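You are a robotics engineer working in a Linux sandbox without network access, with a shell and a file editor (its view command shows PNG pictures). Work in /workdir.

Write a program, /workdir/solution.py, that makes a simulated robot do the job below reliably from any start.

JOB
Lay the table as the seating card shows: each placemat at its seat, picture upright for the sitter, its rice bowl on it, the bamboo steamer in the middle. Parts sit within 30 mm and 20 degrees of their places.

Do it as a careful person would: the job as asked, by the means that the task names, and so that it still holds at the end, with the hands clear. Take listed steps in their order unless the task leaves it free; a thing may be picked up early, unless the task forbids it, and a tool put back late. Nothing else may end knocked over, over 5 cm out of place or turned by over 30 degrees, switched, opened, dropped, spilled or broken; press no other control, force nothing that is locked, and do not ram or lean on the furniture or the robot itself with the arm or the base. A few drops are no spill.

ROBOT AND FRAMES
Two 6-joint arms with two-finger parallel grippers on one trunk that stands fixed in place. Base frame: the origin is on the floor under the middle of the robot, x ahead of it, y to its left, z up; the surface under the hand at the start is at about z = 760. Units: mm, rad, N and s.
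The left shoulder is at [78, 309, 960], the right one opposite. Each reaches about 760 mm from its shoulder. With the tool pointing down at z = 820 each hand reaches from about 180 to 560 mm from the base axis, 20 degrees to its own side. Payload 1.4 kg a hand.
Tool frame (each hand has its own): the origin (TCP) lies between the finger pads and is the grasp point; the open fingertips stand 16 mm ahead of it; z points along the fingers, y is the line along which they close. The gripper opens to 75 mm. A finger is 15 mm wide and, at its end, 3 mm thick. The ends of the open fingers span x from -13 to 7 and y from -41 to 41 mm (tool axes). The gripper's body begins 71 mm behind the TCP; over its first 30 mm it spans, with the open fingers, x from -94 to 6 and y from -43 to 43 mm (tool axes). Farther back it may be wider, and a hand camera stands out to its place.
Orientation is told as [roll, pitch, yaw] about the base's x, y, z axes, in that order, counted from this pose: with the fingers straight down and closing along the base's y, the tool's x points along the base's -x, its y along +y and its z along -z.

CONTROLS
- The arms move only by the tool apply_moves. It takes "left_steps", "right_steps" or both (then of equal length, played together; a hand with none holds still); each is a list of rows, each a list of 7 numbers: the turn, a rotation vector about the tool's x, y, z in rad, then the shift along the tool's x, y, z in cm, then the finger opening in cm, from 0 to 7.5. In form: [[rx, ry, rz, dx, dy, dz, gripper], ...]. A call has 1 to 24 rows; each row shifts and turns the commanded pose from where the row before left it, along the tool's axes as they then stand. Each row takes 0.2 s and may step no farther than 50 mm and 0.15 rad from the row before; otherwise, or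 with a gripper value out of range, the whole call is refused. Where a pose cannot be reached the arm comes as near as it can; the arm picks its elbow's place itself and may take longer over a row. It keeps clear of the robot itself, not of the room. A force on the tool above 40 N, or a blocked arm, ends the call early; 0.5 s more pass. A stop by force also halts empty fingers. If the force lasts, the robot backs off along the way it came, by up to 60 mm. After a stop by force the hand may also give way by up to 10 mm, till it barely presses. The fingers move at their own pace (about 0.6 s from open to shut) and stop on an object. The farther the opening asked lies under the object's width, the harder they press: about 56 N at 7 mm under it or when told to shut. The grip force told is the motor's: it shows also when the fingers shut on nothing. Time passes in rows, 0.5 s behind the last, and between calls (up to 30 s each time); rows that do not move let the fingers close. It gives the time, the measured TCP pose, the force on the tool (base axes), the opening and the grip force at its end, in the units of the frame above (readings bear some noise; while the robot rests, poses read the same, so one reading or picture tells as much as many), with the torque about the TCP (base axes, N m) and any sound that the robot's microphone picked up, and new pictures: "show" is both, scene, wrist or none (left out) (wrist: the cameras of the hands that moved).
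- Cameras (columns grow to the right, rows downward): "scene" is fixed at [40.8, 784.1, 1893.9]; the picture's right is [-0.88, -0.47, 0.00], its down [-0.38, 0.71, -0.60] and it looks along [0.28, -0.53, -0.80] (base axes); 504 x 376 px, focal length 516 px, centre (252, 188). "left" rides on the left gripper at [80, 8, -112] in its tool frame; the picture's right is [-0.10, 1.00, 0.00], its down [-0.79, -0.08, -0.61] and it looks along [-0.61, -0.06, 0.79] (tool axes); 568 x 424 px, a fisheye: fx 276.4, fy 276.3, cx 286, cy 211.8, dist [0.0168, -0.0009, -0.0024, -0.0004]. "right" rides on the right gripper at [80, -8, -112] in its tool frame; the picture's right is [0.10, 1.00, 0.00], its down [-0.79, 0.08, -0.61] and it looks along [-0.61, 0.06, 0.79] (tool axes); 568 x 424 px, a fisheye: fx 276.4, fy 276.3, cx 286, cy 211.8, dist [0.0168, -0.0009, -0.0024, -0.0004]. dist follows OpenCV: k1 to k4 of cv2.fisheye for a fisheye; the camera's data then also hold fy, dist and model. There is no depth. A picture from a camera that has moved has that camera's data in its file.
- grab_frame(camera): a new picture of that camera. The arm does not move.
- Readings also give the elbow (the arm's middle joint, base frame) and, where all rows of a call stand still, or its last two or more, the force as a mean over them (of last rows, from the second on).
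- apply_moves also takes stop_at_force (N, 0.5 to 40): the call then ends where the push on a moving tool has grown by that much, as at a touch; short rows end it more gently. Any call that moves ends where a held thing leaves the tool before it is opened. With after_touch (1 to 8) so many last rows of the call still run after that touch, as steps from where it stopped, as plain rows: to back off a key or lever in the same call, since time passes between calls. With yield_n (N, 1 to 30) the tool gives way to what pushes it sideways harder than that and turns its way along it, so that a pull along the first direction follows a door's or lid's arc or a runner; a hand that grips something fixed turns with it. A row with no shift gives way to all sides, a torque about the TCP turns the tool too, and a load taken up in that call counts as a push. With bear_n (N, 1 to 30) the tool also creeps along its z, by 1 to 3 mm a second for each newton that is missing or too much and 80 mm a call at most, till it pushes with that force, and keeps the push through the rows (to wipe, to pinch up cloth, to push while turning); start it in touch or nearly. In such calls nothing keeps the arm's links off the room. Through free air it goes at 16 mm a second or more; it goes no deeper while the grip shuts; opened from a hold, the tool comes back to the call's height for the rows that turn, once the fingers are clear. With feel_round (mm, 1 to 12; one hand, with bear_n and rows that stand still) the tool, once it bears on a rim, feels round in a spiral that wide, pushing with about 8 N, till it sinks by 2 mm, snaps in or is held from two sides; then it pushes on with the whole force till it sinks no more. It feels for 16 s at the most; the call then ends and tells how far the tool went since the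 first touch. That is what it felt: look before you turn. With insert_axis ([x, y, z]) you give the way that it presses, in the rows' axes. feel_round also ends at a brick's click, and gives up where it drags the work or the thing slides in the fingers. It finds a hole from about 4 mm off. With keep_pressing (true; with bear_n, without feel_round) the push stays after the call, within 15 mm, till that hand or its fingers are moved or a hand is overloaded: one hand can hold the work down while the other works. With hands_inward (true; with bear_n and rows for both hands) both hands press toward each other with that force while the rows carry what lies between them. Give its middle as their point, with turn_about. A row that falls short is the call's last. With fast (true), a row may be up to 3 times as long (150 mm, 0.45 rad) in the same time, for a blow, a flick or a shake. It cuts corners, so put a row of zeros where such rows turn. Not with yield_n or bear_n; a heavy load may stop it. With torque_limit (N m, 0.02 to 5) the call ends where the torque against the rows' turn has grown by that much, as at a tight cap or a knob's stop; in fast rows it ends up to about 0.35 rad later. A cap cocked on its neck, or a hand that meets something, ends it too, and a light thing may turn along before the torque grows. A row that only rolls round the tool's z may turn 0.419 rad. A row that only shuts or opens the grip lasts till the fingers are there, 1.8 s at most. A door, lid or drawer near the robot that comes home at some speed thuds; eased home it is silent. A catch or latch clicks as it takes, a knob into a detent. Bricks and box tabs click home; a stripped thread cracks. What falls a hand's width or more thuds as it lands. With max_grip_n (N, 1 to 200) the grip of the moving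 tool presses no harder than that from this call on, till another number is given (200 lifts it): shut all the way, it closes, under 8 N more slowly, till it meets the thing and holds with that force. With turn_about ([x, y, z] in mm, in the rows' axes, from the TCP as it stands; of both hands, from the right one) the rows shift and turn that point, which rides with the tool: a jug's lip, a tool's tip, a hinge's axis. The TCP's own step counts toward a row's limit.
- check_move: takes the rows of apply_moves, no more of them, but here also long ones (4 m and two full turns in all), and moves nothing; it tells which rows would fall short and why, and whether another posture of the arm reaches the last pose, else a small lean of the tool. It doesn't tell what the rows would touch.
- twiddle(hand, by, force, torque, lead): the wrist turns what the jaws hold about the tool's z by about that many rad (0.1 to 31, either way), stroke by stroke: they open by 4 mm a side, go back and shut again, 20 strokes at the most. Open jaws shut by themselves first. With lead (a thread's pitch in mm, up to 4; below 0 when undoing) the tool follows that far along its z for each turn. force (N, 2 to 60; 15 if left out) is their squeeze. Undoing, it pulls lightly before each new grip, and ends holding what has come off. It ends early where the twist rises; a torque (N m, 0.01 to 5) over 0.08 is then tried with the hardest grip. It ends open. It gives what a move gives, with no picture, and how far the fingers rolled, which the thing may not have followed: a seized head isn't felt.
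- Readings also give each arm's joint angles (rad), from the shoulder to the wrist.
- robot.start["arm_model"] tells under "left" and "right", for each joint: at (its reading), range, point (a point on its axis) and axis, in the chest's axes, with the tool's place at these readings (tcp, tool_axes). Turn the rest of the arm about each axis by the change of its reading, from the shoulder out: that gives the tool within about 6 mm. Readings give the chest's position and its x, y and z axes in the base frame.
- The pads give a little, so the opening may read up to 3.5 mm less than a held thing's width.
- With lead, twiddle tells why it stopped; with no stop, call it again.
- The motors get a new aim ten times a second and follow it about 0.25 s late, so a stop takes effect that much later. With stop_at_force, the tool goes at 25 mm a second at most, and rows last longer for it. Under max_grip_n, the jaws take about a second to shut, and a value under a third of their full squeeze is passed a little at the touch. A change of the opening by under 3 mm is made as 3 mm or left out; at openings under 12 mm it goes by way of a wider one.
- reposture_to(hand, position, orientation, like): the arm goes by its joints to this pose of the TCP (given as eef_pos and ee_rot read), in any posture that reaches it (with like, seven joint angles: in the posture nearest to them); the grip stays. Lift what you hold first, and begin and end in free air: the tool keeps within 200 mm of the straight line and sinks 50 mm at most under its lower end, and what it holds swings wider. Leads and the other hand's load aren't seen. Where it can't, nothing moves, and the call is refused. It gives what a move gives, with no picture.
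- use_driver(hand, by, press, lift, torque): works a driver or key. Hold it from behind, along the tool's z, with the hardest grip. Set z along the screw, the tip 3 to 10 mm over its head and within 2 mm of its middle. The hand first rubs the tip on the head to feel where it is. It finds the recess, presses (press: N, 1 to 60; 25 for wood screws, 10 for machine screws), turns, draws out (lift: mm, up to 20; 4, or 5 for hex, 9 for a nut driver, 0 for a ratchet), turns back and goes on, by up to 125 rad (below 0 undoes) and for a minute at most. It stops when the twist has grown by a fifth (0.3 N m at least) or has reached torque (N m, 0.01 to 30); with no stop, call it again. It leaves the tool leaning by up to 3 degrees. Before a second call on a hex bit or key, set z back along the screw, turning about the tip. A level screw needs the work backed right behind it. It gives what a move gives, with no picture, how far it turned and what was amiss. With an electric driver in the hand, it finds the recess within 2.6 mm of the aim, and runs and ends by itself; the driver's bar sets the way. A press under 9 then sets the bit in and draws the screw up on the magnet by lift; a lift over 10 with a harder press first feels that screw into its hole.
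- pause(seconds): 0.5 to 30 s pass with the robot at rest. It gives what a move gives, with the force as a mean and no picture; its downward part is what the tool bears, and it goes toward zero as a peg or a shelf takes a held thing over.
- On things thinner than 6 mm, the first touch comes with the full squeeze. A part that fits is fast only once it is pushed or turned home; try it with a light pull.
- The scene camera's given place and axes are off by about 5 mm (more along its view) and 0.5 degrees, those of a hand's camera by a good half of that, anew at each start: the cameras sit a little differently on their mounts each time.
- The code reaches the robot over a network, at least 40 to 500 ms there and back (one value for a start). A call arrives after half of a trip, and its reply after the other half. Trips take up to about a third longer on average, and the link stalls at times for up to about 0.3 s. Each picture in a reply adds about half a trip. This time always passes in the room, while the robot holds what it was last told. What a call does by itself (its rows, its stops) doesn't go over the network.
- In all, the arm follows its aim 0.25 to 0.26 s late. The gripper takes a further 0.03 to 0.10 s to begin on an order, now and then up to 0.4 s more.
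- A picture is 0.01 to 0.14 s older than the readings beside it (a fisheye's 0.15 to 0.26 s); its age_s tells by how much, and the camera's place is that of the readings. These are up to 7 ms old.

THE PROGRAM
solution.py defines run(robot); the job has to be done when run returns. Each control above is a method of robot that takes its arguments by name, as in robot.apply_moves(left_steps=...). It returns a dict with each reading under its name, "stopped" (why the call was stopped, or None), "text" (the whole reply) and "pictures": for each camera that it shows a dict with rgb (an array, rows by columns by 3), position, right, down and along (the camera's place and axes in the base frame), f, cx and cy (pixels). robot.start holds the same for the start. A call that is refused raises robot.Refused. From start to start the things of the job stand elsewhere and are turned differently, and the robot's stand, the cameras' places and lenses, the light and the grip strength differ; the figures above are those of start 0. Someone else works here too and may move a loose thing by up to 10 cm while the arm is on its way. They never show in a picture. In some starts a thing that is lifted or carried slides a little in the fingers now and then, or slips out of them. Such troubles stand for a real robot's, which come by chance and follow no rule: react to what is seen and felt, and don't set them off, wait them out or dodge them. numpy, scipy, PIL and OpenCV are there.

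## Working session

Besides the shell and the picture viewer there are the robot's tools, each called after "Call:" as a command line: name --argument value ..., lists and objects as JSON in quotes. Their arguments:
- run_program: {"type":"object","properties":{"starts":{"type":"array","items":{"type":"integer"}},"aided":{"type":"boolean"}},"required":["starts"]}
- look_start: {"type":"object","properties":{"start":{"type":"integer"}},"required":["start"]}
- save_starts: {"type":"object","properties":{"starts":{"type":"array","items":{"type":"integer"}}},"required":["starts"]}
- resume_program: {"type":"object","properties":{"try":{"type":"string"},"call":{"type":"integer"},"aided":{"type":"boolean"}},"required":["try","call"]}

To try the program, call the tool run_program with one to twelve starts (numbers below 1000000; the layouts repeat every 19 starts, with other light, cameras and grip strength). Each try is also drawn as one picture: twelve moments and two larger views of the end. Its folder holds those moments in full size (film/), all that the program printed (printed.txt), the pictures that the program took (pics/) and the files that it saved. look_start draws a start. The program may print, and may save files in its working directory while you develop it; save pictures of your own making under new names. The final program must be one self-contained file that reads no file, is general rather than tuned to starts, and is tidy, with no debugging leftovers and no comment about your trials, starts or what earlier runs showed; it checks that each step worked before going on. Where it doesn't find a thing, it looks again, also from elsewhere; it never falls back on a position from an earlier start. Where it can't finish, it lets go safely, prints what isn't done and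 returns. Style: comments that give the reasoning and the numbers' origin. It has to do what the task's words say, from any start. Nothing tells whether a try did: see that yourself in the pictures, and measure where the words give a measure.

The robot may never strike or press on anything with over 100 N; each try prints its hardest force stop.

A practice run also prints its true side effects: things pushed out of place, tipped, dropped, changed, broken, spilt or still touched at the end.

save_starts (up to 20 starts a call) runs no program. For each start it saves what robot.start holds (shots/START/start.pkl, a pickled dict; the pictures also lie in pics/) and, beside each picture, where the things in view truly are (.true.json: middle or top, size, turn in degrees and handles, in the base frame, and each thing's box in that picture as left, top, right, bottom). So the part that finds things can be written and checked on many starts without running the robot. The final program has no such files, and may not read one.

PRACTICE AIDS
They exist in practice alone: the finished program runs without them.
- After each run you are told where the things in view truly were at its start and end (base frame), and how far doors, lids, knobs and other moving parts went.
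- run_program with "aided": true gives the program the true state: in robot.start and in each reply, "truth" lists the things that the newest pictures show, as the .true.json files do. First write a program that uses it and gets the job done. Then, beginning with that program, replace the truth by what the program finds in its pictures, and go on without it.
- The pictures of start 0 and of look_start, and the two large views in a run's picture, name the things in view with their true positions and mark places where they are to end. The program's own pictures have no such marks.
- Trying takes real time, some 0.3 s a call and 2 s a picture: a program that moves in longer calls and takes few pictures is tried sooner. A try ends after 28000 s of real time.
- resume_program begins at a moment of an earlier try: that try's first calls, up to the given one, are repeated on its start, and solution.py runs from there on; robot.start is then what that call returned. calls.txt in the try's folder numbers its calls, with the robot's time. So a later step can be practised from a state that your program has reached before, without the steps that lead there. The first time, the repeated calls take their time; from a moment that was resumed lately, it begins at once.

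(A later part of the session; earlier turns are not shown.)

```bash
cd /workdir; cat dev/src/p3*.py
```

```text
# ---------------------------------------------------------------- finding the card

# The card as measured: its size, the lean of its face, and the plan of the table on that face
# (scale, and its middle to the right of and above the middle of the foot).
CARD_WIDTH, CARD_DEPTH, CARD_H, CARD_LEAN = 340.0, 124.0, 230.0, np.radians(25.3)
PLAN_SCALE, PLAN_MIDDLE = 0.2368, np.array([-10.8, 162.0])


class Card:
    """The card, by the middle of its footprint and the way that its back points."""

    def __init__(self, xy, yaw):
        self.xy, self.yaw = np.array(xy, float), yaw
        self.back, self.left = towards(yaw), towards(yaw + QUARTER)
        self.foot = self.xy - CARD_DEPTH / 2 * self.back
        self.axes = np.array([at_height(-self.left, 0.0), at_height(np.sin(CARD_LEAN) * self.back, np.cos(CARD_LEAN))])

    def gap(self, xy):
        beyond = np.abs(spin(xy - self.xy, -self.yaw)) - (CARD_DEPTH / 2, CARD_WIDTH / 2)
        return norm(np.maximum(beyond, 0)) + np.minimum(beyond.max(-1), 0)

    def on_plan(self, local):
        """Where the plan shows points of the table, given in the table's own axes."""
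        return at_height(self.foot, TOP) + (PLAN_MIDDLE + PLAN_SCALE * spin(local, QUARTER)) @ self.axes

    def off_outline(self, view, own_rays):
        """By how many pixels these rays pass outside each side of the plan."""
        return own_rays @ view.axes @ side_planes(self.on_plan(CORNERS * TABLE_SIZE), view.eye)[2].T * view.focal[0]


def find_card(view, table):
    """The card, from the outline of its orange plan, or None. The view's pose is corrected with it."""
    start = view.change
    for patch in view.red_patches()[:5]:
        cv2.drawContours(patch, cv2.findContours(patch, cv2.RETR_EXTERNAL, cv2.CHAIN_APPROX_NONE)[0], -1, 1, -1)
        own = view.own_rays(view.border_of(patch)[0])[::2]
        view.shift_pose(start)
        # The patch's size tells roughly how far off it is.
        far = PLAN_SCALE * view.focal[0] * np.sqrt(0.8 * np.prod(TABLE_SIZE) / patch.sum())
        guess = view.eye + far * view.own_rays(np.argwhere(patch).mean(0)[::-1]) @ view.axes
        if len(own) < 80 or table.margin(guess[:2]) < -150:
            continue

        def misfits(x, scale):
            view.shift_pose(x[:6] * view.doubt)
            off = Card(x[6:8], x[8]).off_outline(view, own).max(1)
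            # Where a picture or a label touches the outline, the border strays: the logarithm disregards that.
            return np.concatenate([x[:6], np.sign(off) * np.sqrt(np.log1p((off / scale) ** 2)),
                                   *view.misfit(table).values()])

        x = np.r_[start / view.doubt, guess[:2], table.yaw]
        for scale in (15, 3, 0.7):
            x = least_squares(misfits, x, args=(scale,), method="lm", max_nfev=200).x
        misfits(x, 1)
        card = Card(x[6:8], x[8])
        on = np.abs(card.off_outline(view, own)) < 1
        if on.any(1).mean() > 0.55 and on.sum(0).min() > 8 and view.strain(table) < 60 and table.margin(card.xy) > 0:
            return card
    view.shift_pose(start)
    return None


# ---------------------------------------------------------------- finding round things

SIZES = {"mat": (MAT_R, MAT_H), "bowl": (BOWL_R, BOWL_H), "steamer": (STEAMER_R, STEAMER_H)}
SIGHT = 760.0                    # farther from a hand camera, a pixel covers too much of the table
AROUND = np.arange(120) * np.pi / 60
RADII = np.arange(6.0, 77.0, 5.0)        # where a mat's picture is compared
# The legend under the plan, in the plan's own millimetres: its row, the first mat, the pitch, a mat's radius,
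# and the way from a mat to its bowl.
LEGEND_X, LEGEND_Y, LEGEND_WIDTH, LEGEND_R, LEGEND_BOWL = -498.0, 572.0, 1380.0, 57.0, np.array([-2.0, -124.0])


class Thing:
    def __init__(self, kind, xy, view, shown):
        self.kind, self.xy = kind, xy
        self.radius, self.height = SIZES[kind]
        # The error of its place grows with the distance, and as less of its rim is shown.
        far = norm(at_height(xy, TOP) - view.eye)
        self.doubt = 3 + max(far - 420, 0) / 20 + view.rolled * max(far - 300, 0) / 12 + 14 * (1 - shown)
        self.seat = None         # of a mat: the seat that shows its picture, once that is known
        self.askew = None        # of a mat: how far it has yet to turn
        self.below = []          # of a mat: the mats that it lies on
        self.bite = 0.0          # of a mat: how much nearer to its rim than usual it is pressed to peel it
        self.slips = 0           # of a mat: how often in a row the fingers have slid over it, up to 3
        self.waits_for = None    # of a mat: the mat that it has made way for
        self.tints = []          # of a bowl: the colour of its outside, from each view that showed it
        self.buns = np.zeros((0, 2))     # of the steamer: light spots in it, from its middle
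        self.fresh = False       # seen well since a hand last touched anything
        self.done = False        # has been found in its place
        self.miss = np.zeros(2)  # how far from its aim it came to stand when it was last set in its place


class Seat:
    def __init__(self, xy, picture):
        self.xy, self.picture = xy, picture
        self.tint = None         # of its bowl


def weighted_sums(image, weights):
    return cv2.filter2D(image.astype(np.float32), -1, weights, borderType=cv2.BORDER_CONSTANT)


class Flat:
    """A picture laid out on a square grid. locate() tells where a point of the grid lies in the room."""

    def __init__(self, view, low, high, cell, locate):
        self.low, self.cell = np.array(low), cell
        self.xy = np.stack(np.meshgrid(*(np.arange(a, b, cell) for a, b in zip(low, high)), indexing="ij"), -1)
        points = locate(self.xy)
        self.rgb, self.wood = view.sample(view.rgb, points), view.sample(view.wood, points)
        self.seen = (view.sample(view.clear, points) > 0) & (norm(points - view.eye) < SIGHT)
        # Edges, one cell wide, as complex numbers with twice their angle, so that light-dark and dark-light
        # count alike, and with a size that levels off, so that a faint edge counts nearly as much as a strong one.
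        along_x, along_y = np.gradient(cv2.GaussianBlur(np.sqrt(self.rgb), (0, 0), 0.7), axis=(0, 1))
        twice = ((along_x + 1j * along_y) ** 2).sum(-1)
        size, across = np.abs(twice), cell * towards(np.angle(twice) / 2)
        crest = size > np.maximum(self.at(size, self.xy + across), self.at(size, self.xy - across))
        self.edge = crest * self.seen * twice / (size + 0.15)

    def at(self, image, xy):
        index = ((xy - self.low) / self.cell).astype(np.float32).reshape(-1, xy.shape[-2], 2)
        values = cv2.remap(image.astype(np.float32), index[..., 1], index[..., 0], cv2.INTER_LINEAR)
        return values.reshape(xy.shape[:-1] + image.shape[2:])

    def offsets(self, radius):
        steps = self.cell * np.arange(-int(radius / self.cell) - 3, int(radius / self.cell) + 4)
        return np.stack(np.meshgrid(steps, steps, indexing="ij"), -1)

    def disc_share(self, mask, radius):
        """For every cell, the share of the disc round it that lies in the mask."""
        disc = norm(self.offsets(radius)) < radius
        return weighted_sums(mask, disc / disc.sum())

    def ring_merit(self, radius, mask):
        """For every cell, the share of the ring round it that runs along edges, less a fifth of its share in the mask."""
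        offsets = self.offsets(radius)
        ring, twice = np.exp(-((norm(offsets) - radius) / (1.4 * self.cell)) ** 2), 2 * bearing(offsets)
        along = (weighted_sums(self.edge.real * mask, ring * np.cos(twice))
                 + weighted_sums(self.edge.imag * mask, ring * np.sin(twice)))
        return along * self.cell / (2 * np.pi * radius) - 0.2 * weighted_sums(mask, ring / ring.sum())

    def on_ring(self, xy, radius, mask, width=1.2):
        """The edge cells in the mask: their offsets from xy, and how well each fits the ring."""
        cells = mask & (np.abs(self.edge) > 0.1)
        offsets = self.xy[cells] - xy
        along = np.maximum((self.edge[cells] * np.exp(-2j * bearing(offsets))).real - 0.1, 0)
        return offsets, along * np.exp(-((norm(offsets) - radius) / (width * self.cell)) ** 2)

    def best_ring(self, merit, radius, mask):
        """Middle and radius of the ring with the best merit, fitted to its edge cells."""
        xy, grown = self.xy[np.unravel_index(merit.argmax(), merit.shape)], 0.0
        for width in (2.0, 1.6, 1.2, 1.2):
            offsets, weights = self.on_ring(xy, radius + grown, mask, width)
            rows = np.c_[unit(offsets), np.ones(len(offsets))]
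            # A short arc can't tell its radius, so that is held to the known one as by ten cells.
            step = np.linalg.solve((rows.T * weights) @ rows + np.diag([1, 1, 10]),
                                   (rows.T * weights) @ (norm(offsets) - radius))
            xy, grown = xy + step[:2], step[2]
        return xy, radius + grown

    def rim_share(self, xy, radius, mask):
        return self.at(mask, xy + radius * towards(AROUND)).mean()

    def picture(self, xy, mask, scale=1.0, blur=0.1, angle=0.0):
        """The colours on rings round xy, smoothed within the mask, and how much each counts."""
        rings = xy + scale * RADII[:, None, None] * towards(AROUND + angle)
        weight, rgb = (cv2.GaussianBlur(image.astype(np.float32), (0, 0), blur / self.cell)
                       for image in (mask, self.rgb * mask[..., None]))
        return (self.at(rgb / (weight[..., None] + 1e-6), rings),
                (self.at(weight, rings) > 0.8) * RADII[:, None] / (RADII.sum() * len(AROUND)))


def compare(colours, weights, picture):
    """How unlike a picture these colours are at the best, and by what angle they are turned against it."""
    turned = np.stack([np.roll(picture, shift, 1) for shift in range(len(AROUND))])
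    own, mixed, other = ((weights[..., None] * a * b).sum((-3, -2)) + 1e-9
                         for a, b in ((colours, colours), (colours, turned), (turned, turned)))
    # The light differs freely, its colour by a tenth at the most.
    gain = mixed.sum(1, keepdims=True) / other.sum(1, keepdims=True)
    gain = np.clip(mixed / other, 0.9 * gain, 1.1 * gain)
    unlike = np.sqrt(np.maximum((own - 2 * gain * mixed + gain ** 2 * other).sum(1), 0) / own.sum())
    return unlike.min(), wrap(AROUND[unlike.argmin()])


def tint_of(rgb):
    """A colour apart from its brightness."""
    return np.median(rgb / (rgb.sum(-1, keepdims=True) + 1), 0)


def read_card(view, card, table):
    """The seats and the steamer's place, or None if the picture doesn't show all of that clearly."""
    flat = Flat(view, (-600, -780), (400, 680), 4.0, card.on_plan)
    on_plan = (np.abs(flat.xy) < np.array(TABLE_SIZE) / 2 - 20).all(-1)
    merit = flat.ring_merit(MAT_R, flat.seen) * on_plan
    spots = []
    while merit.max() > 0.17:
        spots.append(flat.best_ring(merit, MAT_R, on_plan)[0])
        merit[norm(flat.xy - spots[-1]) < 2 * MAT_R] = 0
    if len(spots) < 2 or not flat.seen[on_plan].all():
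        return None
    middle = spots.pop(norm(np.array(spots)).argmin())
    seats = [Seat(table.to_base(xy), flat.picture(xy, flat.seen, angle=-table.yaw)[0]) for xy in spots]
    cells = [np.array([LEGEND_X, LEGEND_Y - i * LEGEND_WIDTH / len(seats)]) for i in range(len(seats))]
    shown = [flat.picture(xy, flat.seen, LEGEND_R / MAT_R) for xy in cells]
    unlike = np.array([[compare(*icon, seat.picture)[0] for icon in shown] for seat in seats])
    DBG("card", np.array(spots).ravel(), middle, (100 * unlike).min(1))
    for seat, row, i in zip(seats, unlike, linear_sum_assignment(unlike)[1]):
        bowl = cells[i] + LEGEND_BOWL + 15 * towards(AROUND)
        if row[i] > 0.16 or shown[i][1].sum() < 0.9 or flat.at(flat.seen, bowl).min() < 1:
            return None
        tint = tint_of(flat.at(flat.rgb, bowl))
        alike = [other.tint for other in seats if other.tint is not None and norm(other.tint - tint) < 0.05]
        seat.tint = alike[0] if alike else tint
    return seats, table.to_base(middle)


def hidden(view, points, things, card):
    """Which of these points lie behind the tall things or the card."""
    gaps = [np.ones(points.shape[:-1])]
    for rise in (2, 12, 24, 36, 48, 60, 120, 200):
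        share = np.maximum(TOP + rise - points[..., 2], 0) / (view.eye[2] - points[..., 2])
        xy = points[..., :2] + share[..., None] * (view.eye - points)[..., :2]
        # A bowl widens from a foot of 30 mm.
        gaps += [norm(xy - t.xy) - 5 - (min(t.radius, 30 + 0.8 * rise) if t.kind == "bowl" else t.radius)
                 for t in things if rise <= 60]
        gaps += [card.gap(xy) - 8] if card else []
    return np.min(gaps, 0) < 0


def lay_flat(view, table, height):
    reach = np.abs(spin(table.size / 2 * [(1, 1), (1, -1)], table.yaw)).max(0)
    return Flat(view, table.middle - reach, table.middle + reach, 2.0, lambda xy: at_height(xy, TOP + height))


def find_tall(view, table, card):
    """The bowls and the steamer, by their rims: a bowl is pale inside, the steamer tan."""
    found = []
    for kind in ("steamer", "bowl"):
        radius, height = SIZES[kind]
        flat = lay_flat(view, table, height)
        red, green, blue = np.moveaxis(flat.rgb, -1, 0)
        pale = flat.rgb.max(-1) - flat.rgb.min(-1) < 0.25 * flat.rgb.max(-1)
        right = pale if kind == "bowl" else (flat.wood < 0.8) & (blue < 0.72 * green) & (green < red)
        inside = flat.disc_share(flat.seen, radius - 4) + 1e-3
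        merit = flat.ring_merit(radius, flat.seen)
        merit *= ((flat.disc_share(right & flat.seen, radius - 4) / inside > (0.93 if kind == "bowl" else 0.45))
                  & (inside > 0.4) & (table.margin(flat.xy) > 25))
        merit *= card.gap(flat.xy) > radius - 15 if card else 1
        for thing in found:
            merit[norm(flat.xy - thing.xy) < thing.radius + radius - 15] = 0
        while merit.max() > 0.2:
            xy = flat.best_ring(merit, radius, flat.seen)[0]
            merit[norm(flat.xy - xy) < 2 * radius - 15] = 0
            thing = Thing(kind, xy, view, flat.rim_share(xy, radius, flat.seen))
            found.append(thing)
            if kind == "steamer":
                light = flat.seen & (norm(flat.xy - xy) < radius - 10) & (blue > 0.72 * green)
                thing.buns = flat.xy[cv2.erode(light.astype(np.uint8), np.ones((3, 3))) > 0] - xy
            elif norm(view.eye[:2] - xy) - radius > 0.75 * (view.eye[2] - TOP - height):
                # Seen this much from the side, the outside shows under the near rim.
                near = bearing(view.eye[:2] - xy) + np.linspace(-0.5, 0.5, 11)
                wall = at_height(xy + (radius - 5) * towards(near), TOP + height - 17)[None]
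                if view.sample(view.clear, wall).all():
                    thing.tints = [tint_of(view.sample(view.rgb, wall)[0])]
    return found


def find_mats(view, table, card, tall, seats):
    """The mats by their rims, also those that peep out from under others; their order; their pictures."""
    flat = lay_flat(view, table, MAT_H)
    rows, columns = np.nonzero(flat.seen & (table.margin(flat.xy) > 4))
    free = np.zeros_like(flat.seen)
    free[rows, columns] = ~hidden(view, at_height(flat.xy[rows, columns], TOP + MAT_H), tall, card)
    inside = flat.disc_share(free, MAT_R - 4)
    possible = (inside > 0.15) & (flat.disc_share(free & (flat.wood > 0.8), MAT_R - 4) < 0.02 + 0.15 * inside)
    possible &= table.margin(flat.xy) > 60
    mats, radii, unexplained = [], {}, free.copy()
    while len(mats) < len(seats):
        merit = flat.ring_merit(MAT_R + 0.5, unexplained) * possible
        if merit.max() < 0.07:
            break
        xy, radius = flat.best_ring(merit, MAT_R + 0.5, unexplained)
        mat = Thing("mat", xy, view, flat.rim_share(xy, MAT_R, free))
        mats.append(mat)
        radii[mat] = radius
        # Its own side shows too, towards the camera.
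        side = (view.eye[:2] - xy) * MAT_H / (view.eye[2] - TOP)
        unexplained &= segment_distance(flat.xy, xy, xy + side) > radius + 2.5

    def rim_within(mat, other):
        return flat.on_ring(mat.xy, radii[mat], free & (norm(flat.xy - other.xy) < radii[other] - 3))[1].sum()

    # Of two that overlap, the upper is the one whose rim shows inside the other, by some cells.
    for mat in mats:
        mat.below = [other for other in mats if other is not mat and norm(mat.xy - other.xy) < 2 * MAT_R - 4
                     and rim_within(mat, other) > rim_within(other, mat) + 4]
    for mat in mats:
        mask = free & (norm(flat.xy - mat.xy) < MAT_R - 1)
        for upper in mats:
            if mat in upper.below:
                mask &= norm(flat.xy - upper.xy) > MAT_R + 5
        colours, weights = flat.picture(mat.xy, mask, blur=4.0)
        fits = sorted((*compare(colours, weights, seat.picture), i) for i, seat in enumerate(seats))
        if weights.sum() > 0.25 and fits[0][0] < min(0.2, 0.75 * fits[1][0]):
            mat.seat, mat.askew = seats[fits[0][2]], -fits[0][1] if weights.sum() > 0.55 else None
    for mat in mats:
        # One that lies on others is nearer to the camera than the grid.
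        levels = bool(mat.below) + any(lower.below for lower in mat.below)
        mat.xy += (view.eye[:2] - mat.xy) * levels * MAT_H / (view.eye[2] - TOP)
    return mats
```

```bash
cd /workdir; cat dev/src/p4*.py dev/src/p5*.py
```

```text
# ---------------------------------------------------------------- the arms

# Measures from the arm model: axis of the first joint, upper arm, forearm, wrist link, and wrist to TCP.
SHOULDER_X, SHOULDER_Y, SHOULDER_Z, SHOULDER_OUT = 60.0, 300.0, 960.0, 20.0
UPPER_ARM, FOREARM, WRIST_LINK, HAND_Z, HAND_X = 264.0, 252.3, 73.9, 166.4, 44.2
LEAST_BEND = 0.64                # nearer to full stretch the arm's force reading runs wild
TIP = 16.0                       # the fingertips stand this far ahead of the TCP
DOWN = np.diag([-1.0, 1.0, -1.0])


def shoulder(hand):
    return np.array([SHOULDER_X, SHOULDER_Y * SIDE[hand]])


def nearer_hand(xy):
    return "left" if xy[1] > 0 else "right"


def shoulder_distances(xy):
    return np.array([norm(xy - shoulder(hand)) for hand in SIDE])


def about(axis, angle):
    angle = np.asarray(angle, float)
    return turn(angle.reshape(-1, 1) * np.eye(3)[axis]).reshape(angle.shape + (3, 3))


def pointing(azimuth, tilt, roll):
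    """Tool axes with the fingers swung outward from straight down by tilt, and rolled about themselves."""
    return about(2, azimuth) @ about(1, -np.asarray(tilt)) @ DOWN @ about(2, roll)


def posture_of(hand, pos, rot):
    """Azimuth, shoulder lift, elbow bend, wrist pitch, sway and roll for poses of the TCP."""
    x, z = rot[..., 0], rot[..., 2]
    wrist = pos - HAND_Z * z - HAND_X * x - at_height(shoulder(hand), SHOULDER_Z)
    azimuth = bearing(wrist)
    out = at_height(towards(azimuth), 0.0)
    across = np.cross(UP, out)
    pitch = np.arctan2(dot(z, out), z[..., 2]) % (2 * np.pi)
    link = np.sin(pitch)[..., None] * out + np.cos(pitch)[..., None] * UP
    unrolled = np.cross(across, link)
    roll = np.arctan2(dot(np.cross(unrolled, x), z), dot(unrolled, x))
    end = wrist - WRIST_LINK * link
    far, high = dot(end, out) - SHOULDER_OUT, end[..., 2]
    bend = np.arccos(np.clip((far ** 2 + high ** 2 - UPPER_ARM ** 2 - FOREARM ** 2) / (2 * UPPER_ARM * FOREARM), -1, 1))
    lift = np.arctan2(far, high) - np.arctan2(FOREARM * np.sin(bend), UPPER_ARM + FOREARM * np.cos(bend))
    return np.stack([azimuth, lift, bend, pitch, np.arcsin(np.clip(dot(z, across), -1, 1)), roll], -1)


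def pose_of(hand, posture):
    azimuth, lift, bend, pitch, sway, roll = np.moveaxis(posture, -1, 0)
    far = SHOULDER_OUT + UPPER_ARM * np.sin(lift) + FOREARM * np.sin(lift + bend) + WRIST_LINK * np.sin(pitch)
    high = SHOULDER_Z + UPPER_ARM * np.cos(lift) + FOREARM * np.cos(lift + bend) + WRIST_LINK * np.cos(pitch)
    rot = about(2, azimuth) @ about(1, pitch) @ about(0, -sway) @ about(2, roll)
    wrist = at_height(shoulder(hand) + far[..., None] * towards(azimuth), high)
    return wrist + HAND_Z * rot[..., 2] + HAND_X * rot[..., 0], rot


def reaches(hand, pos, rot):
    """Whether the joints allow these poses, with 0.07 rad to spare."""
    azimuth, lift, bend, pitch, sway, roll = np.moveaxis(posture_of(hand, pos, rot), -1, 0)
    return ((bend > LEAST_BEND) & (bend < 2.6) & (np.abs(pitch - lift - bend - 0.24) < 1.47)
            & (np.abs(sway) < 1.0) & (np.abs(roll) < 1.99) & (np.abs(azimuth) < 1.45))


def tip_offset(rot):
    """From the TCP to where the shut fingertips bear: the lower corner of their end, which spans x from -13 to 7."""
    return TIP * rot[..., 2] - (3 + 10 * np.tanh(rot[..., 2, :1] / 0.07)) * rot[..., 0]


def hand_points(opening):
    """Points on the outside of the hand, in tool axes."""
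    points = []
    # Each finger widens from its tip: (height above the tip, front edge, thickness).
    for height, front, thick in ((0, -13, 3), (20, -32, 10), (40, -54, 18), (58, -78, 26), (75, -94, 32)):
        points += [(x, side * (opening / 2 + thick), TIP - height)
                   for x in (front, (front + 7) / 2, 7) for side in (-1, 1)]
    points += [(x, y, z) for x in (-94, -44, 6) for y in (-50, 0, 50) for z in (-68, -101)]      # body
    points += [(x, y, z) for x in (45, 75, 105) for y in (-22, 22) for z in (-100, -135)]        # camera
    points += [(-44 + x, y, z) for x, y in ((-35, 0), (35, 0), (0, -35), (0, 35)) for z in (-140, -190)]
    return np.array(points, float)


class Hindered(Exception):
    """A move was cut short."""


class Arm:
    """Keeps track of the commanded pose, from which every row counts, and turns paths into rows."""

    def __init__(self, robot, hand):
        self.robot, self.hand = robot, hand
        self.opening = 75.0
        self.holding = False
        self.bias = np.zeros(6)      # of its camera's pose, see View
        self.read(robot.start)
        self.aim = self.pos, self.rot

    def read(self, reply):
        self.pos = np.array(reply[self.hand + "_eef_pos"], float)
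        self.rot = Rotation.from_euler("xyz", reply[self.hand + "_ee_rot"]).as_matrix() @ DOWN
        self.width = reply[self.hand + "_width"]
        self.force = np.array(reply[self.hand + "_wrist_force"], float)

    @property
    def tip(self):
        return self.pos + self.rot @ (tip_offset(self.aim[1]) @ self.aim[1])

    def send(self, rows, **options):
        for first in range(0, len(rows), 24):
            reply = self.robot.apply_moves(**{self.hand + "_steps": rows[first:first + 24]}, **options)
            self.read(reply)
            short = [float(mm) for mm in re.findall(r"short by ([\d.]+) mm", reply["text"])]
            if reply["stopped"] or "out of reach" in reply["text"]:
                DBG("  HINDERED", [line for line in reply["text"].split("\n") if not line.startswith(("left_", "right_", "chest"))], self.pos, self.aim[0], posture_of(self.hand, *self.aim) * 57.3)
                if reply["stopped"] or max(short, default=np.inf) > 10 or len(rows) > first + 24:
                    self.aim = self.pos, self.rot
                    raise Hindered(f"{self.hand} arm: {reply['stopped'] or 'out of reach'}")

    def follow(self, positions, rotations, pace, rest=0, **options):
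        """Go through these poses at no more than pace mm a row, then stand still for some rows."""
        pos, rot = self.aim
        rows = []
        for next_pos, next_rot in zip(positions, rotations):
            swing = Rotation.from_matrix(rot.T @ next_rot).as_rotvec()
            count = int(np.ceil(max(norm(next_pos - pos) / pace, norm(swing) / 0.145, 1e-6)))
            step = (next_pos - pos) / count
            for _ in range(count):
                rows.append([*(swing / count), *(rot.T @ step / 10), self.opening / 10])
                rot = rot @ turn(swing / count)
            pos = next_pos
        self.aim = pos, rot
        self.send(rows + [[0.0] * 6 + [self.opening / 10]] * rest, **options)

    def move(self, pose, pace):
        self.follow([pose[0]], [pose[1]], pace)

    def shift(self, by, pace, rest=0):
        self.follow([self.aim[0] + by], [self.aim[1]], pace, rest)

    def grip(self, opening, **options):
        self.opening = opening
        self.send([[0.0] * 6 + [opening / 10]], **options)

    def travel(self, goal, opening):
        """Go through free air by the joints: every pose on that way can be reached if both ends can."""
        self.opening = opening
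        first, last = posture_of(self.hand, *self.aim), posture_of(self.hand, *goal)
        pos, rot = pose_of(self.hand, np.linspace(first, last, 200))
        swing = Rotation.from_matrix(rot[:-1].transpose(0, 2, 1) @ rot[1:]).magnitude()
        rows = np.r_[0, np.cumsum(np.maximum(norm(np.diff(pos, axis=0)) / 36, swing / 0.135))]
        picks = np.searchsorted(rows, np.linspace(0, rows[-1], int(rows[-1]) + 2)[1:] - 1e-9)
        self.follow(pos[picks], rot[picks], 45, rest=1)


# ---------------------------------------------------------------- the map of the table

GOOD = 9.0                       # with less doubt than this a thing counts as seen well


def resample(points, step):
    along = np.r_[0, np.cumsum(norm(np.diff(points, axis=0)))]
    marks = np.linspace(0, along[-1], int(along[-1] / step) + 2)
    return np.stack([np.interp(marks, along, points[:, i]) for i in (0, 1)], -1)


def pair_up(found, known):
    """Which known thing each found one is: by a mat's picture where that was read, else by nearness."""
    def unlike(seen, thing):
        if seen.seat and thing.seat:
            return -100 if seen.seat is thing.seat else 45
        covered = [any(one in other.below for other in others) for one, others in ((seen, found), (thing, known))]
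        return min(norm(seen.xy - thing.xy) + 15 * (covered[0] != covered[1]) + 45 * (seen.kind != thing.kind), 45)

    cost = np.reshape([unlike(seen, thing) for seen in found for thing in known], (len(found), len(known)))
    return {found[i]: known[j] for i, j in zip(*linear_sum_assignment(cost)) if cost[i, j] < 45}


class Scene:
    """Where things stand, and where there is room."""

    def __init__(self, table, card, seats, middle):
        self.table, self.card, self.seats, self.middle = table, card, seats, middle
        self.card_home = card.xy
        self.things = []
        axes = [np.arange(-half + 50, half - 49, 10.0) for half in table.size / 2]
        self.grid = table.to_base(np.stack(np.meshgrid(*axes, indexing="ij"), -1))
        self.cells = self.grid.reshape(-1, 2)

    def all(self, *kinds, but=()):
        return [t for t in self.things if t.kind in kinds and t not in but]

    def tall(self, but=()):
        return self.all("bowl", "steamer", but=but)

    def above(self, mat):
        return [other for other in self.things if mat in other.below]

    def missing(self, kind):
        return (1 if kind == "steamer" else len(self.seats)) - len(self.all(kind))

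    def should_show(self, thing, view):
        """Whether enough of a thing's rim lies in plain view that it can't have been overlooked."""
        rim = at_height(thing.xy + thing.radius * towards(AROUND), TOP + thing.height)[None]
        shown = (view.sample(view.clear, rim) > 0) & (norm(rim - view.eye) < 560)
        shown &= ~hidden(view, rim, self.tall([thing]), self.card)
        for upper in self.above(thing):
            shown &= norm(rim[..., :2] - upper.xy) > MAT_R + 12
        return shown.mean() > (0.4 if self.above(thing) else 0.75)

    def merge(self, found, known, view):
        """Take what a view showed into the map. Gives the map's thing for each found one that was taken."""
        same = pair_up(found, known)
        for seen, thing in same.items():
            better = seen.doubt < thing.doubt + 2.5 or norm(seen.xy - thing.xy) > 2 * seen.doubt + 6
            if better:
                thing.xy, thing.doubt, thing.buns = seen.xy, seen.doubt, seen.buns
            if seen.askew is not None and (better or thing.askew is None):
                thing.askew = seen.askew
            thing.seat, thing.tints = seen.seat or thing.seat, thing.tints + seen.tints
        gone = [thing for thing in known if thing not in same.values() and self.should_show(thing, view)]
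        self.things = [thing for thing in self.things if thing not in gone]
        for seen in found:
            if seen in same:
                continue
            # A sure find ousts the most doubtful thing of its kind, if there is one too many.
            sure = seen.seat if seen.kind == "mat" else seen.doubt < GOOD + 3
            rivals = [t for t in self.all(seen.kind) if not t.seat and (seen.seat or t not in same.values())]
            if sure and rivals and not self.missing(seen.kind):
                self.things.remove(min(rivals, key=lambda t: norm(t.xy - seen.xy) - 20 * t.doubt))
            likely = seen.kind != "mat" or seen.doubt < GOOD or any(up.seat and seen in up.below for up in found)
            if self.missing(seen.kind) and (sure or likely):
                self.things.append(seen)
                same[seen] = seen
        for seen, thing in same.items():
            thing.fresh |= seen.doubt < GOOD and not (thing.kind == "mat" and (seen.below or self.missing("mat")))
        return same

    def note(self, view):
        """Bring the map up to date with a view."""
        self.merge(find_tall(view, self.table, self.card), self.tall(), view)
        mats = find_mats(view, self.table, self.card, self.tall(), self.seats)
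        same = self.merge(mats, self.all("mat"), view)
        for upper, lower in [(same[a], same[b]) for a in same for b in a.below if b in same]:
            lower.below = [other for other in lower.below if other is not upper]
            upper.below = [other for other in upper.below if other is not lower] + [lower]
        for mat in self.all("mat"):
            mat.below = [low for low in mat.below if low in self.things and norm(low.xy - mat.xy) < 2 * MAT_R - 4]

    def place_of(self, seat):
        """Where a seat's mat is to lie: up to 20 mm off the seat if the card stands that near."""
        spots = seat.xy + np.arange(0, 21, 2.0)[:, None, None] * towards(np.arange(0, 6.28, 0.2))
        spots = spots.reshape(-1, 2)
        gap = 3 + max(norm(self.card.xy - self.card_home) - 39, 0)      # more if the card must not go any farther
        return spots[np.minimum(self.card.gap(spots) - MAT_R, gap).round(1).argmax()]

    def room(self, xy, radius, others=()):
        """The least gap between a disc at xy and the table's edge, the card or these things."""
        gap = np.minimum(self.table.margin(xy), self.card.gap(xy))
        for other in others:
            gap = np.minimum(gap, norm(xy - other.xy) - other.radius)
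        return gap - radius

    def headroom(self, pos, rot, opening, but=(), card=True):
        """The least gap between a hand at these poses and anything that stands up."""
        points = pos[..., None, :] + hand_points(opening) @ np.swapaxes(rot, -1, -2)
        xy, z = points[..., :2], points[..., 2]
        gap = np.maximum(xy[..., 0] - PLATE_X, z - PLATE_Z)
        if card:
            gap = np.minimum(gap, np.maximum(self.card.gap(xy), z - TOP - CARD_H))
        for hand in SIDE:
            gap = np.minimum(gap, norm(xy - shoulder(hand)) - 60)
        for thing in self.tall(but):
            gap = np.minimum(gap, np.maximum(norm(xy - thing.xy) - thing.radius, z - TOP - MAT_H - thing.height))
        return gap.min(-1)

    def in_the_way(self, thing):
        """The things that a thing must go round: a carried one passes over the mats."""
        return self.all(*SIZES, but=[thing] + thing.below) if thing.kind == "mat" else self.tall([thing])

    def ways_from(self, thing):
        """Cheapest ways over the grid. Tight places cost more, and going through other things very much."""
        room = self.room(self.grid, thing.radius, self.in_the_way(thing))
        cost = 1 + 2 * np.clip(1 - room / 25, 0, 1) ** 2 + np.where(room < 0, 5 - 2 * room, 0)
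        cost += 4 * np.maximum(-self.room(self.grid, thing.radius, self.tall([thing])), 0)     # parking is much work
        cost = (cost + 1000 * (self.room(self.grid, thing.radius) < 0)).ravel()
        index = np.arange(cost.size).reshape(room.shape)
        links = [(index[:, :-1], index[:, 1:]), (index[:-1], index[1:]),
                 (index[:-1, :-1], index[1:, 1:]), (index[:-1, 1:], index[1:, :-1])]
        a, b = (np.concatenate([link[i].ravel() for link in links]) for i in (0, 1))
        graph = coo_matrix((norm(self.cells[a] - self.cells[b]) * (cost[a] + cost[b]) / 2, (a, b)), (cost.size,) * 2)
        return dijkstra(graph, directed=False, indices=norm(self.cells - thing.xy).argmin(), return_predecessors=True)

    def route(self, thing, goal):
        """A way of few straight legs to the goal, in 10 mm steps, and the things that block it."""
        cells, others = self.cells, self.in_the_way(thing)
        before = self.ways_from(thing)[1]
        chain = [norm(cells - goal).argmin()]
        while before[chain[-1]] >= 0:
            chain.append(before[chain[-1]])
        points = np.array([thing.xy, *cells[chain[-2:0:-1]], goal])
        room = np.minimum(self.room(points, thing.radius, others), 18)
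        corners = [0]
        while corners[-1] < len(points) - 1:
            i = corners[-1]
            for j in range(len(points) - 1, i, -1):
                leg = np.linspace(points[i], points[j], j - i + 1)
                if (self.room(leg, thing.radius, others) >= room[i:j + 1] - 3).all():
                    break
            corners.append(j)
        path = resample(points[corners], 10)
        gaps = [norm(path - other.xy) - other.radius - thing.radius for other in others]
        return path, [other for other, gap in zip(others, gaps)
                      if gap[-1] < -4 or gap.min() < min(gap[0], 0) - 4]

    def lane_gap(self, xy, radius, seats=None):
        """The gap to the lanes along which the mats go, from the middle of the table to the seats."""
        return np.min([segment_distance(xy, self.middle, seat.xy) for seat in seats or self.seats], 0) - MAT_R - radius


def parking_layouts(thing, cells, room, toll, taken, standing, depth):
    """Ways to park a thing on one of the cells, cheapest first: (cost, [(thing, spot), ...]).

    Things still standing may be moved in their turn, depth times over; those in taken have their spots.
    """
    gaps = [norm(cells - xy) - other.radius - thing.radius for other, xy in taken + [(t, t.xy) for t in standing]]
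    gaps = np.reshape(gaps, (-1, len(cells)))
    own = 200 + toll + 0.2 * norm(cells - thing.xy) - np.minimum(room - thing.radius, 40)
    own += 80 * (cells[:, 1] * thing.xy[1] < -1e4)       # from the other half, it may have to change hands
    own += (2 * np.maximum(30 - gaps, 0) * (gaps >= 12)).sum(0)
    fixed = gaps[:len(taken)] if depth else gaps
    guess = np.where((room > thing.radius + 8) & (fixed >= 12).all(0), own + 250 * (gaps < 12).sum(0), np.inf)
    layouts = []
    for _ in range((1, 6, 24)[depth]):
        best = guess.argmin()
        if np.isinf(guess[best]):
            break
        guess[norm(cells - cells[best]) < 25] = np.inf
        crowded = [t for t, gap in zip(standing, gaps[len(taken):, best]) if gap < 12]
        cost, moves = own[best], [(thing, cells[best])]
        for other in crowded:
            rest = [t for t in standing if t not in crowded and t not in dict(moves)]
            extra, more = (parking_layouts(other, cells, room, toll, taken + moves, rest, depth - 1) + [(np.inf, [])])[0]
            cost, moves = cost + extra, moves + more
        if cost < np.inf:
            layouts.append((cost, moves))
    return sorted(layouts, key=lambda layout: layout[0])
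```

```bash
cd /workdir; cat dev/src/p6*.py
```

```text
# ---------------------------------------------------------------- work with the fingertips

TILTS = np.arange(0.0, 0.66, 0.05)
FARTHEST = 645.0                 # from the shoulder's axis, at the greatest of these tilts


def tip_pose(hand, xy, z, tilt, roll):
    """The pose that puts the shut fingertips at xy, leaning in the plane of the arm."""
    rot = pointing(bearing(xy - shoulder(hand)), tilt, roll)
    return at_height(xy, z) - tip_offset(rot), rot


def raised(hand, pose, by):
    """The pose lifted, and drawn in as far as the arm needs it."""
    pos, rot = pose
    inward = at_height(unit(shoulder(hand) - pos[:2]), 0.0)
    trials = pos + by * UP + np.arange(0, 80, 4.0)[:, None] * inward
    return trials[reaches(hand, trials, rot).argmax()], rot


def touch_down(arm, pose):
    """From above, set the shut fingers lightly on the surface that the pose names."""
    arm.grip(0)
    arm.aim = arm.pos, arm.rot
    arm.move(raised(arm.hand, pose, 16), 20)
    arm.move((pose[0] - 7 * UP, pose[1]), 3.5)       # under 20 mm a second the touch is soft


def lift_off(arm):
    """Take the sideways pull out of the soft arm first, or it would flick the mat as it rises."""
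    pos, rot = arm.pos, arm.aim[1]
    arm.follow([at_height(pos[:2], arm.aim[0][2]), pos + 10 * UP], [rot, rot], 8)
    arm.move(raised(arm.hand, arm.aim, 75), 30)


def drag(arm, path, tilt, rolls, level, depth):
    """Slide the fingertips along a path, commanded depth mm under the mat's top (about 0.35 N a mm).

    The soft arm trails its command by some centimetres, so every few points
    the command is set ahead by as much as the fingertips trailed.
    """
    depths = depth + 0.04 * np.maximum(norm(path - shoulder(arm.hand)) - 480, 0)      # far out, the arm is softer
    touch_down(arm, tip_pose(arm.hand, path[0], TOP + level * MAT_H, tilt, rolls[0]))
    arm.move(tip_pose(arm.hand, path[0], arm.tip[2] - depths[0], tilt, rolls[0]), 5)
    course = bearing(np.gradient(path, axis=0))
    lead = min(1.2 * depth, 0.6 * norm(path[-1] - path[0])) * towards(course[0])
    for first in range(1, len(path), 5):
        part = slice(first, first + 5)
        leads = np.array([spin(lead, angle - course[first - 1]) for angle in course[part]])
        arm.follow(*tip_pose(arm.hand, path[part] + leads, arm.tip[2] - depths[part], tilt, rolls[part]), 20)
        DBG("  slide err", path[part][-1] - arm.tip[:2], "lead", leads[-1], "z", round(arm.tip[2]))
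        lead = leads[-1] + 0.8 * (path[part][-1] - arm.tip[:2])
        lead *= min(1, 45 / (norm(lead) + 1e-9))
    for _ in range(2):
        short = path[-1] - arm.tip[:2]
        if not 3 < norm(short) < 25:
            break
        arm.shift(at_height(short, 0.0), 8)
    lift_off(arm)


def plan_slide(scene, path, twist=0.0):
    """How the fingertips can slide along a path while they turn by twist: (cost, hand, tilt, rolls) or None."""
    options = []
    for hand in SIDE:
        out = path - shoulder(hand)
        if norm(out).max() > FARTHEST:
            continue
        rolls = bearing(out) - np.linspace(0, twist, len(path))
        rolls = rolls - (rolls.max() + rolls.min()) / 2 + np.linspace(-1.5, 1.5, 7)[:, None]
        some = np.unique(np.r_[0:len(path):3, len(path) - 1])
        able = reaches(hand, *tip_pose(hand, path[some], TOP + 8, TILTS[:, None, None], rolls[:, some])).all(-1)
        # If the fingers' end lies level, there is no telling which of its corners bears.
        level = np.exp(-(np.sin(TILTS)[:, None] * np.cos(rolls[:, 0]) / 0.12) ** 2)
        cost = np.where(able, 40 * TILTS[:, None] + 20 * level, np.inf)
        for i in np.flatnonzero(able.any(0)):
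            tilt = TILTS[cost[:, i].argmin()]
            gap = scene.headroom(*tip_pose(hand, path[some], TOP, tilt, rolls[i, some]), 0).min()
            if gap > 10:
                options.append((cost[:, i].min() + norm(out).mean() / 50 - min(gap, 35), hand, tilt, rolls[i]))
    return min(options, key=lambda option: option[0]) if options else None


def follow_mat(path, presses, twists, gain):
    """Where the fingertips must go for a mat to follow a path, and how far the mat turns on the way.

    A mat can't be twisted on the spot. But pressed near its rim (presses: from its middle) and dragged,
    it swings round behind the fingers, the more so if these turn the same way (twists: rad a mm).
    The rates and the 7 % of slip are as measured.
    """
    fingers, turns = [path[0] + presses], [np.zeros(len(presses))]
    for step, middle in zip(np.diff(path, axis=0), path[1:]):
        weight = np.minimum(norm(presses) / 76, 1.1) ** 3
        hold = 0.1 + 0.33 * weight
        swing = gain * (0.0054 * weight * dot(spin(unit(presses), QUARTER), step) + hold * twists * norm(step)) / (1 + hold)
        swept = spin(presses, QUARTER) * swing[:, None]
        presses = presses * np.cos(swing)[:, None] + swept + 0.07 * (step + swept)
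        fingers.append(middle + presses)
        turns.append(turns[-1] + swing)
    return np.stack(fingers, 1), np.stack(turns, 1)


def plan_drag(scene, path, askew):
    """The drag that takes a mat farthest along a path and turns it most nearly by askew.

    Gives (points of the path covered, turn, fingertip path, hand, tilt, rolls) or None.
    """
    rho, angle, twists = (grid.ravel() for grid in np.meshgrid(
        [0, 15, 35, 52, 64, 75], np.arange(0, 6.28, np.pi / 12), np.linspace(-0.014, 0.014, 15)))
    keep = (rho > 0) | (angle == 0)
    presses, twists = (rho[:, None] * towards(angle))[keep], twists[keep]
    way = path[:48]
    along = np.r_[0, np.cumsum(norm(np.diff(path, axis=0)))]
    fingers, turns = follow_mat(way, presses, twists, 1.0)
    doubt = np.abs(follow_mat(way, presses, twists, 1.3)[1] - turns)
    doubt += 0.12 * (norm(presses)[:, None] / 76) ** 2
    far = np.min([np.maximum.accumulate(norm(fingers - shoulder(hand)), 1) for hand in SIDE], 0)
    left, spare = np.abs(askew - turns), along[-1] - along[:len(way)]
    cost = (0.3 * spare + (spare > 1) * np.maximum(110 - along[:len(way)] / 2, 40) + 300 * np.maximum(left - spare / 300, 0) + 60 * left + 120 * doubt
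            + 1500 * np.abs(twists)[:, None] + 0.1 * np.maximum(far - 480, 0))
    cuts = np.unique(np.r_[len(way) - 1, np.arange(6, len(way) - 4, 5)])
    possible = ((far < FARTHEST) & (np.maximum.accumulate(norm(fingers - way), 1) < 81)
                & (np.abs(twists[:, None] * along[:len(way)]) < 2.4))
    cost = np.where(possible, cost, np.inf)[:, cuts]
    best = None
    for flat in cost.ravel().argsort()[:250]:
        i, cut = flat // len(cuts), cuts[flat % len(cuts)]
        if not cost.flat[flat] < (best[0] + 15 if best else np.inf):
            break
        how = plan_slide(scene, fingers[i, :cut + 1], twists[i] * along[cut])
        if how and (not best or cost.flat[flat] + how[0] < best[0]):
            best = (cost.flat[flat] + how[0], cut + 1, turns[i, cut], fingers[i, :cut + 1], *how[1:])
    return best and best[1:]


def peeling_strokes(mat):
    """Strokes that may pull a mat off those below: (overhang, path of the fingertips, of its middle, its turn).

    Pressed over a lower mat it would take that along, so the fingers press where it overhangs. Near the rim
    they must pull at a slant not to slip off, and they creep outward by a ninth of the mat's way.
    """
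    def apart(xy):
        return np.min([norm(xy - lower.xy) for lower in mat.below], 0)

    sides = np.arange(0, 2 * np.pi, np.pi / 12)
    inward = mat.xy + np.arange(MAT_R, 0, -1.0)[:, None, None] * towards(sides)
    overhangs = (np.cumsum(apart(inward) < MAT_R, 0) == 0).sum(0)
    for side, overhang in zip(sides, overhangs):
        press = MAT_R - np.clip(0.4 * overhang, 4.5, 25)
        for slant in (-1.0, -0.55, 0.0, 0.55, 1.0):
            if overhang < min(0.75 * overhangs.max(), 45) or abs(slant) < (press - 66) / 16:
                continue
            fingers = mat.xy + press * towards(side) + np.arange(0, 300, 10.0)[:, None] * towards(side + slant)
            middles, lever = [mat.xy], press
            for finger in fingers[1:]:
                lever += 0.11 * (norm(finger - middles[-1]) - lever)
                middles.append(finger - lever * unit(finger - middles[-1]))
                if len(middles) > 4 and (lever > MAT_R + 2 or apart(middles[-1]) > 2 * MAT_R + 18):
                    break
            turned = wrap(bearing(finger - middles[-1]) - side)
            yield overhang, fingers[:len(middles)] + mat.bite * towards(side), np.array(middles), turned


CARD_SPREAD = 180.0              # the card's weight rests on the corners of its foot, this far from its middle


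def pushed(card, spot, push):
    """The card after a push: it both yields and turns, in the ratio that the spread of its footing sets."""
    lever = spot - card.xy
    shift = (CARD_SPREAD ** 2 * push + lever * (lever @ push)) / (CARD_SPREAD ** 2 + lever @ lever)
    return Card(card.xy + shift, card.yaw + spin(lever, QUARTER) @ shift / CARD_SPREAD ** 2)


def plan_card_push(scene, seat, slack):
    """A push on the card by its corner nearest to the seat: (hand, three poses, the card after it) or None.

    The card may end 50 mm from where it stood and the mat 30 mm from its seat: use a like share of both.
    The fingers go farther by slack, which earlier pushes have shown to get lost.
    """
    card = scene.card
    end = np.sign((seat.xy - card.xy) @ card.left)
    spot = card.foot + 9 * card.back + end * CARD_WIDTH / 2 * card.left
    before, beside = (card.foot - seat.xy) @ card.back, end * (seat.xy - spot) @ card.left
    if beside > max(30, 2 * before):
        # The seat lies beside the card: the straight back of the fingers pushes on the board's edge.
        inward, touch = card.yaw - end * QUARTER, spot + 25 * card.back + 10 * end * card.left
    else:
        inward = card.yaw
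        touch = spot = spot - 22 * end * card.left
    trials = []
    for angle in inward + np.linspace(-0.4, 0.4, 5):
        for length in range(4, 100, 2):
            after = pushed(card, spot, length * towards(angle))
            gap, strayed = after.gap(seat.xy) - MAT_R, norm(after.xy - scene.card_home)
            if strayed < 40:
                risk = (max(3 - gap, 0) / 24) ** 4 + (strayed / 42) ** 4
                trials.append((risk, gap, length, angle, norm(after.xy - card.xy)))
    if not trials or min(trials)[1] < card.gap(seat.xy) - MAT_R + 4:
        return None
    _, _, length, angle, shift = min(trials)
    length *= 1 if shift < 20 else 0.7       # most of a long way, then look again
    path = np.array([touch - 30 * towards(inward), touch, touch + (length + slack) * towards(angle)])
    hand = nearer_hand(spot)
    for tilt in np.arange(0.7, 1.15, 0.1):
        poses = tip_pose(hand, path, TOP + 25, tilt, -end * QUARTER)
        if reaches(hand, *poses).all() and scene.headroom(*poses, 0, card=False).min() > 8:
            return hand, list(zip(*poses)), pushed(card, spot, length * towards(angle))
    return None


def push_card(arm, start, touch, end):
    arm.grip(0)
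    arm.aim = arm.pos, arm.rot
    arm.move(start, 12)
    arm.shift(start[0] - arm.pos, 8, rest=1)
    offset = arm.aim[0] - arm.pos
    arm.follow([touch[0] + offset, end[0] + offset], [touch[1], end[1]], 4, rest=1)
    DBG("  card push short by", end[0] - arm.pos)
    arm.shift(np.clip(end[0] - arm.pos, -15, 15), 4, rest=1)
    DBG("  card push short by", end[0] - arm.pos)
    arm.move((start[0] + offset, start[1]), 15)
    arm.move(raised(arm.hand, start, 70), 25)


# ---------------------------------------------------------------- carrying by the rim

# Distance of the grasp from the middle, its height, the flare of the wall, and the opening.
RIM = {"bowl": (52.0, 48.0, 0.30, 48.0), "steamer": (84.0, 44.0, 0.0, 30.0)}
SWINGS = np.linspace(-1.9, 1.9, 21)


def rim_pose(hand, kind, xy, rise, side, swing, extra):
    """The fingers astride the rim, which lies on this side of the tool; extra lean gains reach."""
    reach, height, flare, _ = RIM[kind]
    yaw = bearing(xy - shoulder(hand)) + swing
    inward = side * towards(yaw + QUARTER)
    pos = at_height(xy - inward * (reach + height * np.asarray(extra))[..., None], TOP + height + rise)
    return pos, about(2, yaw) @ DOWN @ about(0, -side * (flare + extra))


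def plan_carry(scene, thing, path, rise):
    """The best arm and grasp for carrying a thing along a path: (hand, side, swings, extra leans) or None."""
    options = []
    share = np.linspace(0, 1, len(path))
    pairs = np.stack(np.indices((len(SWINGS),) * 2), -1).reshape(-1, 2)
    between = pairs[:, :1] + share * (pairs[:, 1:] - pairs[:, :1])
    rises = np.r_[0, np.full(len(path) - 2, rise), 0][:, None]
    for hand in SIDE:
        for side in (1, -1):
            extra = np.full((len(path), len(SWINGS)), np.nan)
            for lean in np.arange(0.3 if thing.kind == "bowl" else 0.15, -0.01, -0.05):
                pose = rim_pose(hand, thing.kind, path[:, None], rise + 15, side, SWINGS, np.full(extra.shape, lean))
                extra[reaches(hand, *pose)] = lean
            pose = rim_pose(hand, thing.kind, path[:, None], rises, side, SWINGS, np.nan_to_num(extra))
            gap = scene.headroom(*pose, RIM[thing.kind][3], [thing])
            merit = np.where(np.isnan(extra) | (gap < 8), -1e4, np.minimum(gap, 35) - 100 * np.nan_to_num(extra))
            if len(thing.buns):
                inner_finger = (pose[0][0, :, :2] - thing.xy) * 0.8
                merit[0] += np.minimum(norm(inner_finger[:, None] - thing.buns).min(1) - 30, 0)
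            steps = np.arange(len(path))
            on_way = np.minimum(merit[steps, np.floor(between).astype(int)], merit[steps, np.ceil(between).astype(int)])
            total = (on_way.min(1) + on_way[:, 0] + on_way[:, -1] - 0.5 * np.abs(pairs[:, 0] - pairs[:, 1])
                     - 2 * np.abs(SWINGS[pairs]).max(1))
            best = total.argmax()
            if on_way[best].min() > -1e3:
                leans = np.maximum(extra[steps, np.floor(between[best]).astype(int)],
                                   extra[steps, np.ceil(between[best]).astype(int)])
                options.append((total[best], hand, side, np.interp(between[best], np.arange(len(SWINGS)), SWINGS), leans))
    return max(options, key=lambda option: option[0])[1:] if options else None


def clear_of_rim(hand, pose):
    """A grasp drawn back along the fingers, and lifted."""
    pos, rot = pose
    return raised(hand, (pos - 30 * rot[:, 2], rot), 45)


def carry(arm, thing, path, rise, floors, side, swings, leans):
    """Take a thing by its rim and carry it low, so that a slip does no harm."""
    kind, opening = thing.kind, RIM[thing.kind][3]
    grasp = rim_pose(arm.hand, kind, path[0], floors[0], side, swings[0], leans[0])
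    arm.aim, arm.opening = (arm.pos, arm.rot), opening
    above = grasp[0] - 38 * grasp[1][:, 2]
    arm.follow([above], [grasp[1]], 12, rest=1)
    arm.shift(above - arm.pos, 10)
    arm.shift(38 * grasp[1][:, 2], 5)
    if arm.pos[2] - grasp[0][2] > 8:
        raise Hindered(f"the fingers met something above the {kind}'s rim")
    arm.grip(0, max_grip_n=4)                       # too little to dent a bun
    DBG("  grasp", arm.pos - grasp[0], "width", arm.width)
    if not 1.2 < arm.width < 22:
        arm.grip(opening, max_grip_n=200)
        raise Hindered(f"the fingers missed the {kind}'s rim")
    arm.grip(0, max_grip_n=200)
    arm.holding = True
    offset = arm.aim[0] - arm.pos
    pos, rot = rim_pose(arm.hand, kind, path, rise, side, swings, leans + 0.06)     # the load bends it back
    arm.move((pos[0] + offset, rot[0]), 6)
    sag = max(pos[0, 2] - arm.pos[2], 0) * UP
    arm.follow(pos + offset + sag, rot, 22, rest=1)
    DBG("  carried", arm.pos - pos[-1], "sag", sag[2], "width", arm.width)
    goal = rim_pose(arm.hand, kind, path[-1], floors[1], side, swings[-1], leans[-1])
    drift = at_height((arm.aim[0] - arm.pos)[:2], 0.0)
    arm.move((goal[0] + drift + sag + 8 * UP, rot[-1]), 6)
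    arm.move((goal[0] + drift - 2 * UP, rot[-1]), 3)
    DBG("  set", arm.pos - goal[0], "width", arm.width)
    let_go(arm, opening)


def let_go(arm, opening):
    arm.holding = False
    arm.grip(opening * 0.8)
    arm.move((arm.aim[0] - 35 * arm.rot[:, 2], arm.aim[1]), 9)
    arm.move(raised(arm.hand, arm.aim, 45), 25)
```

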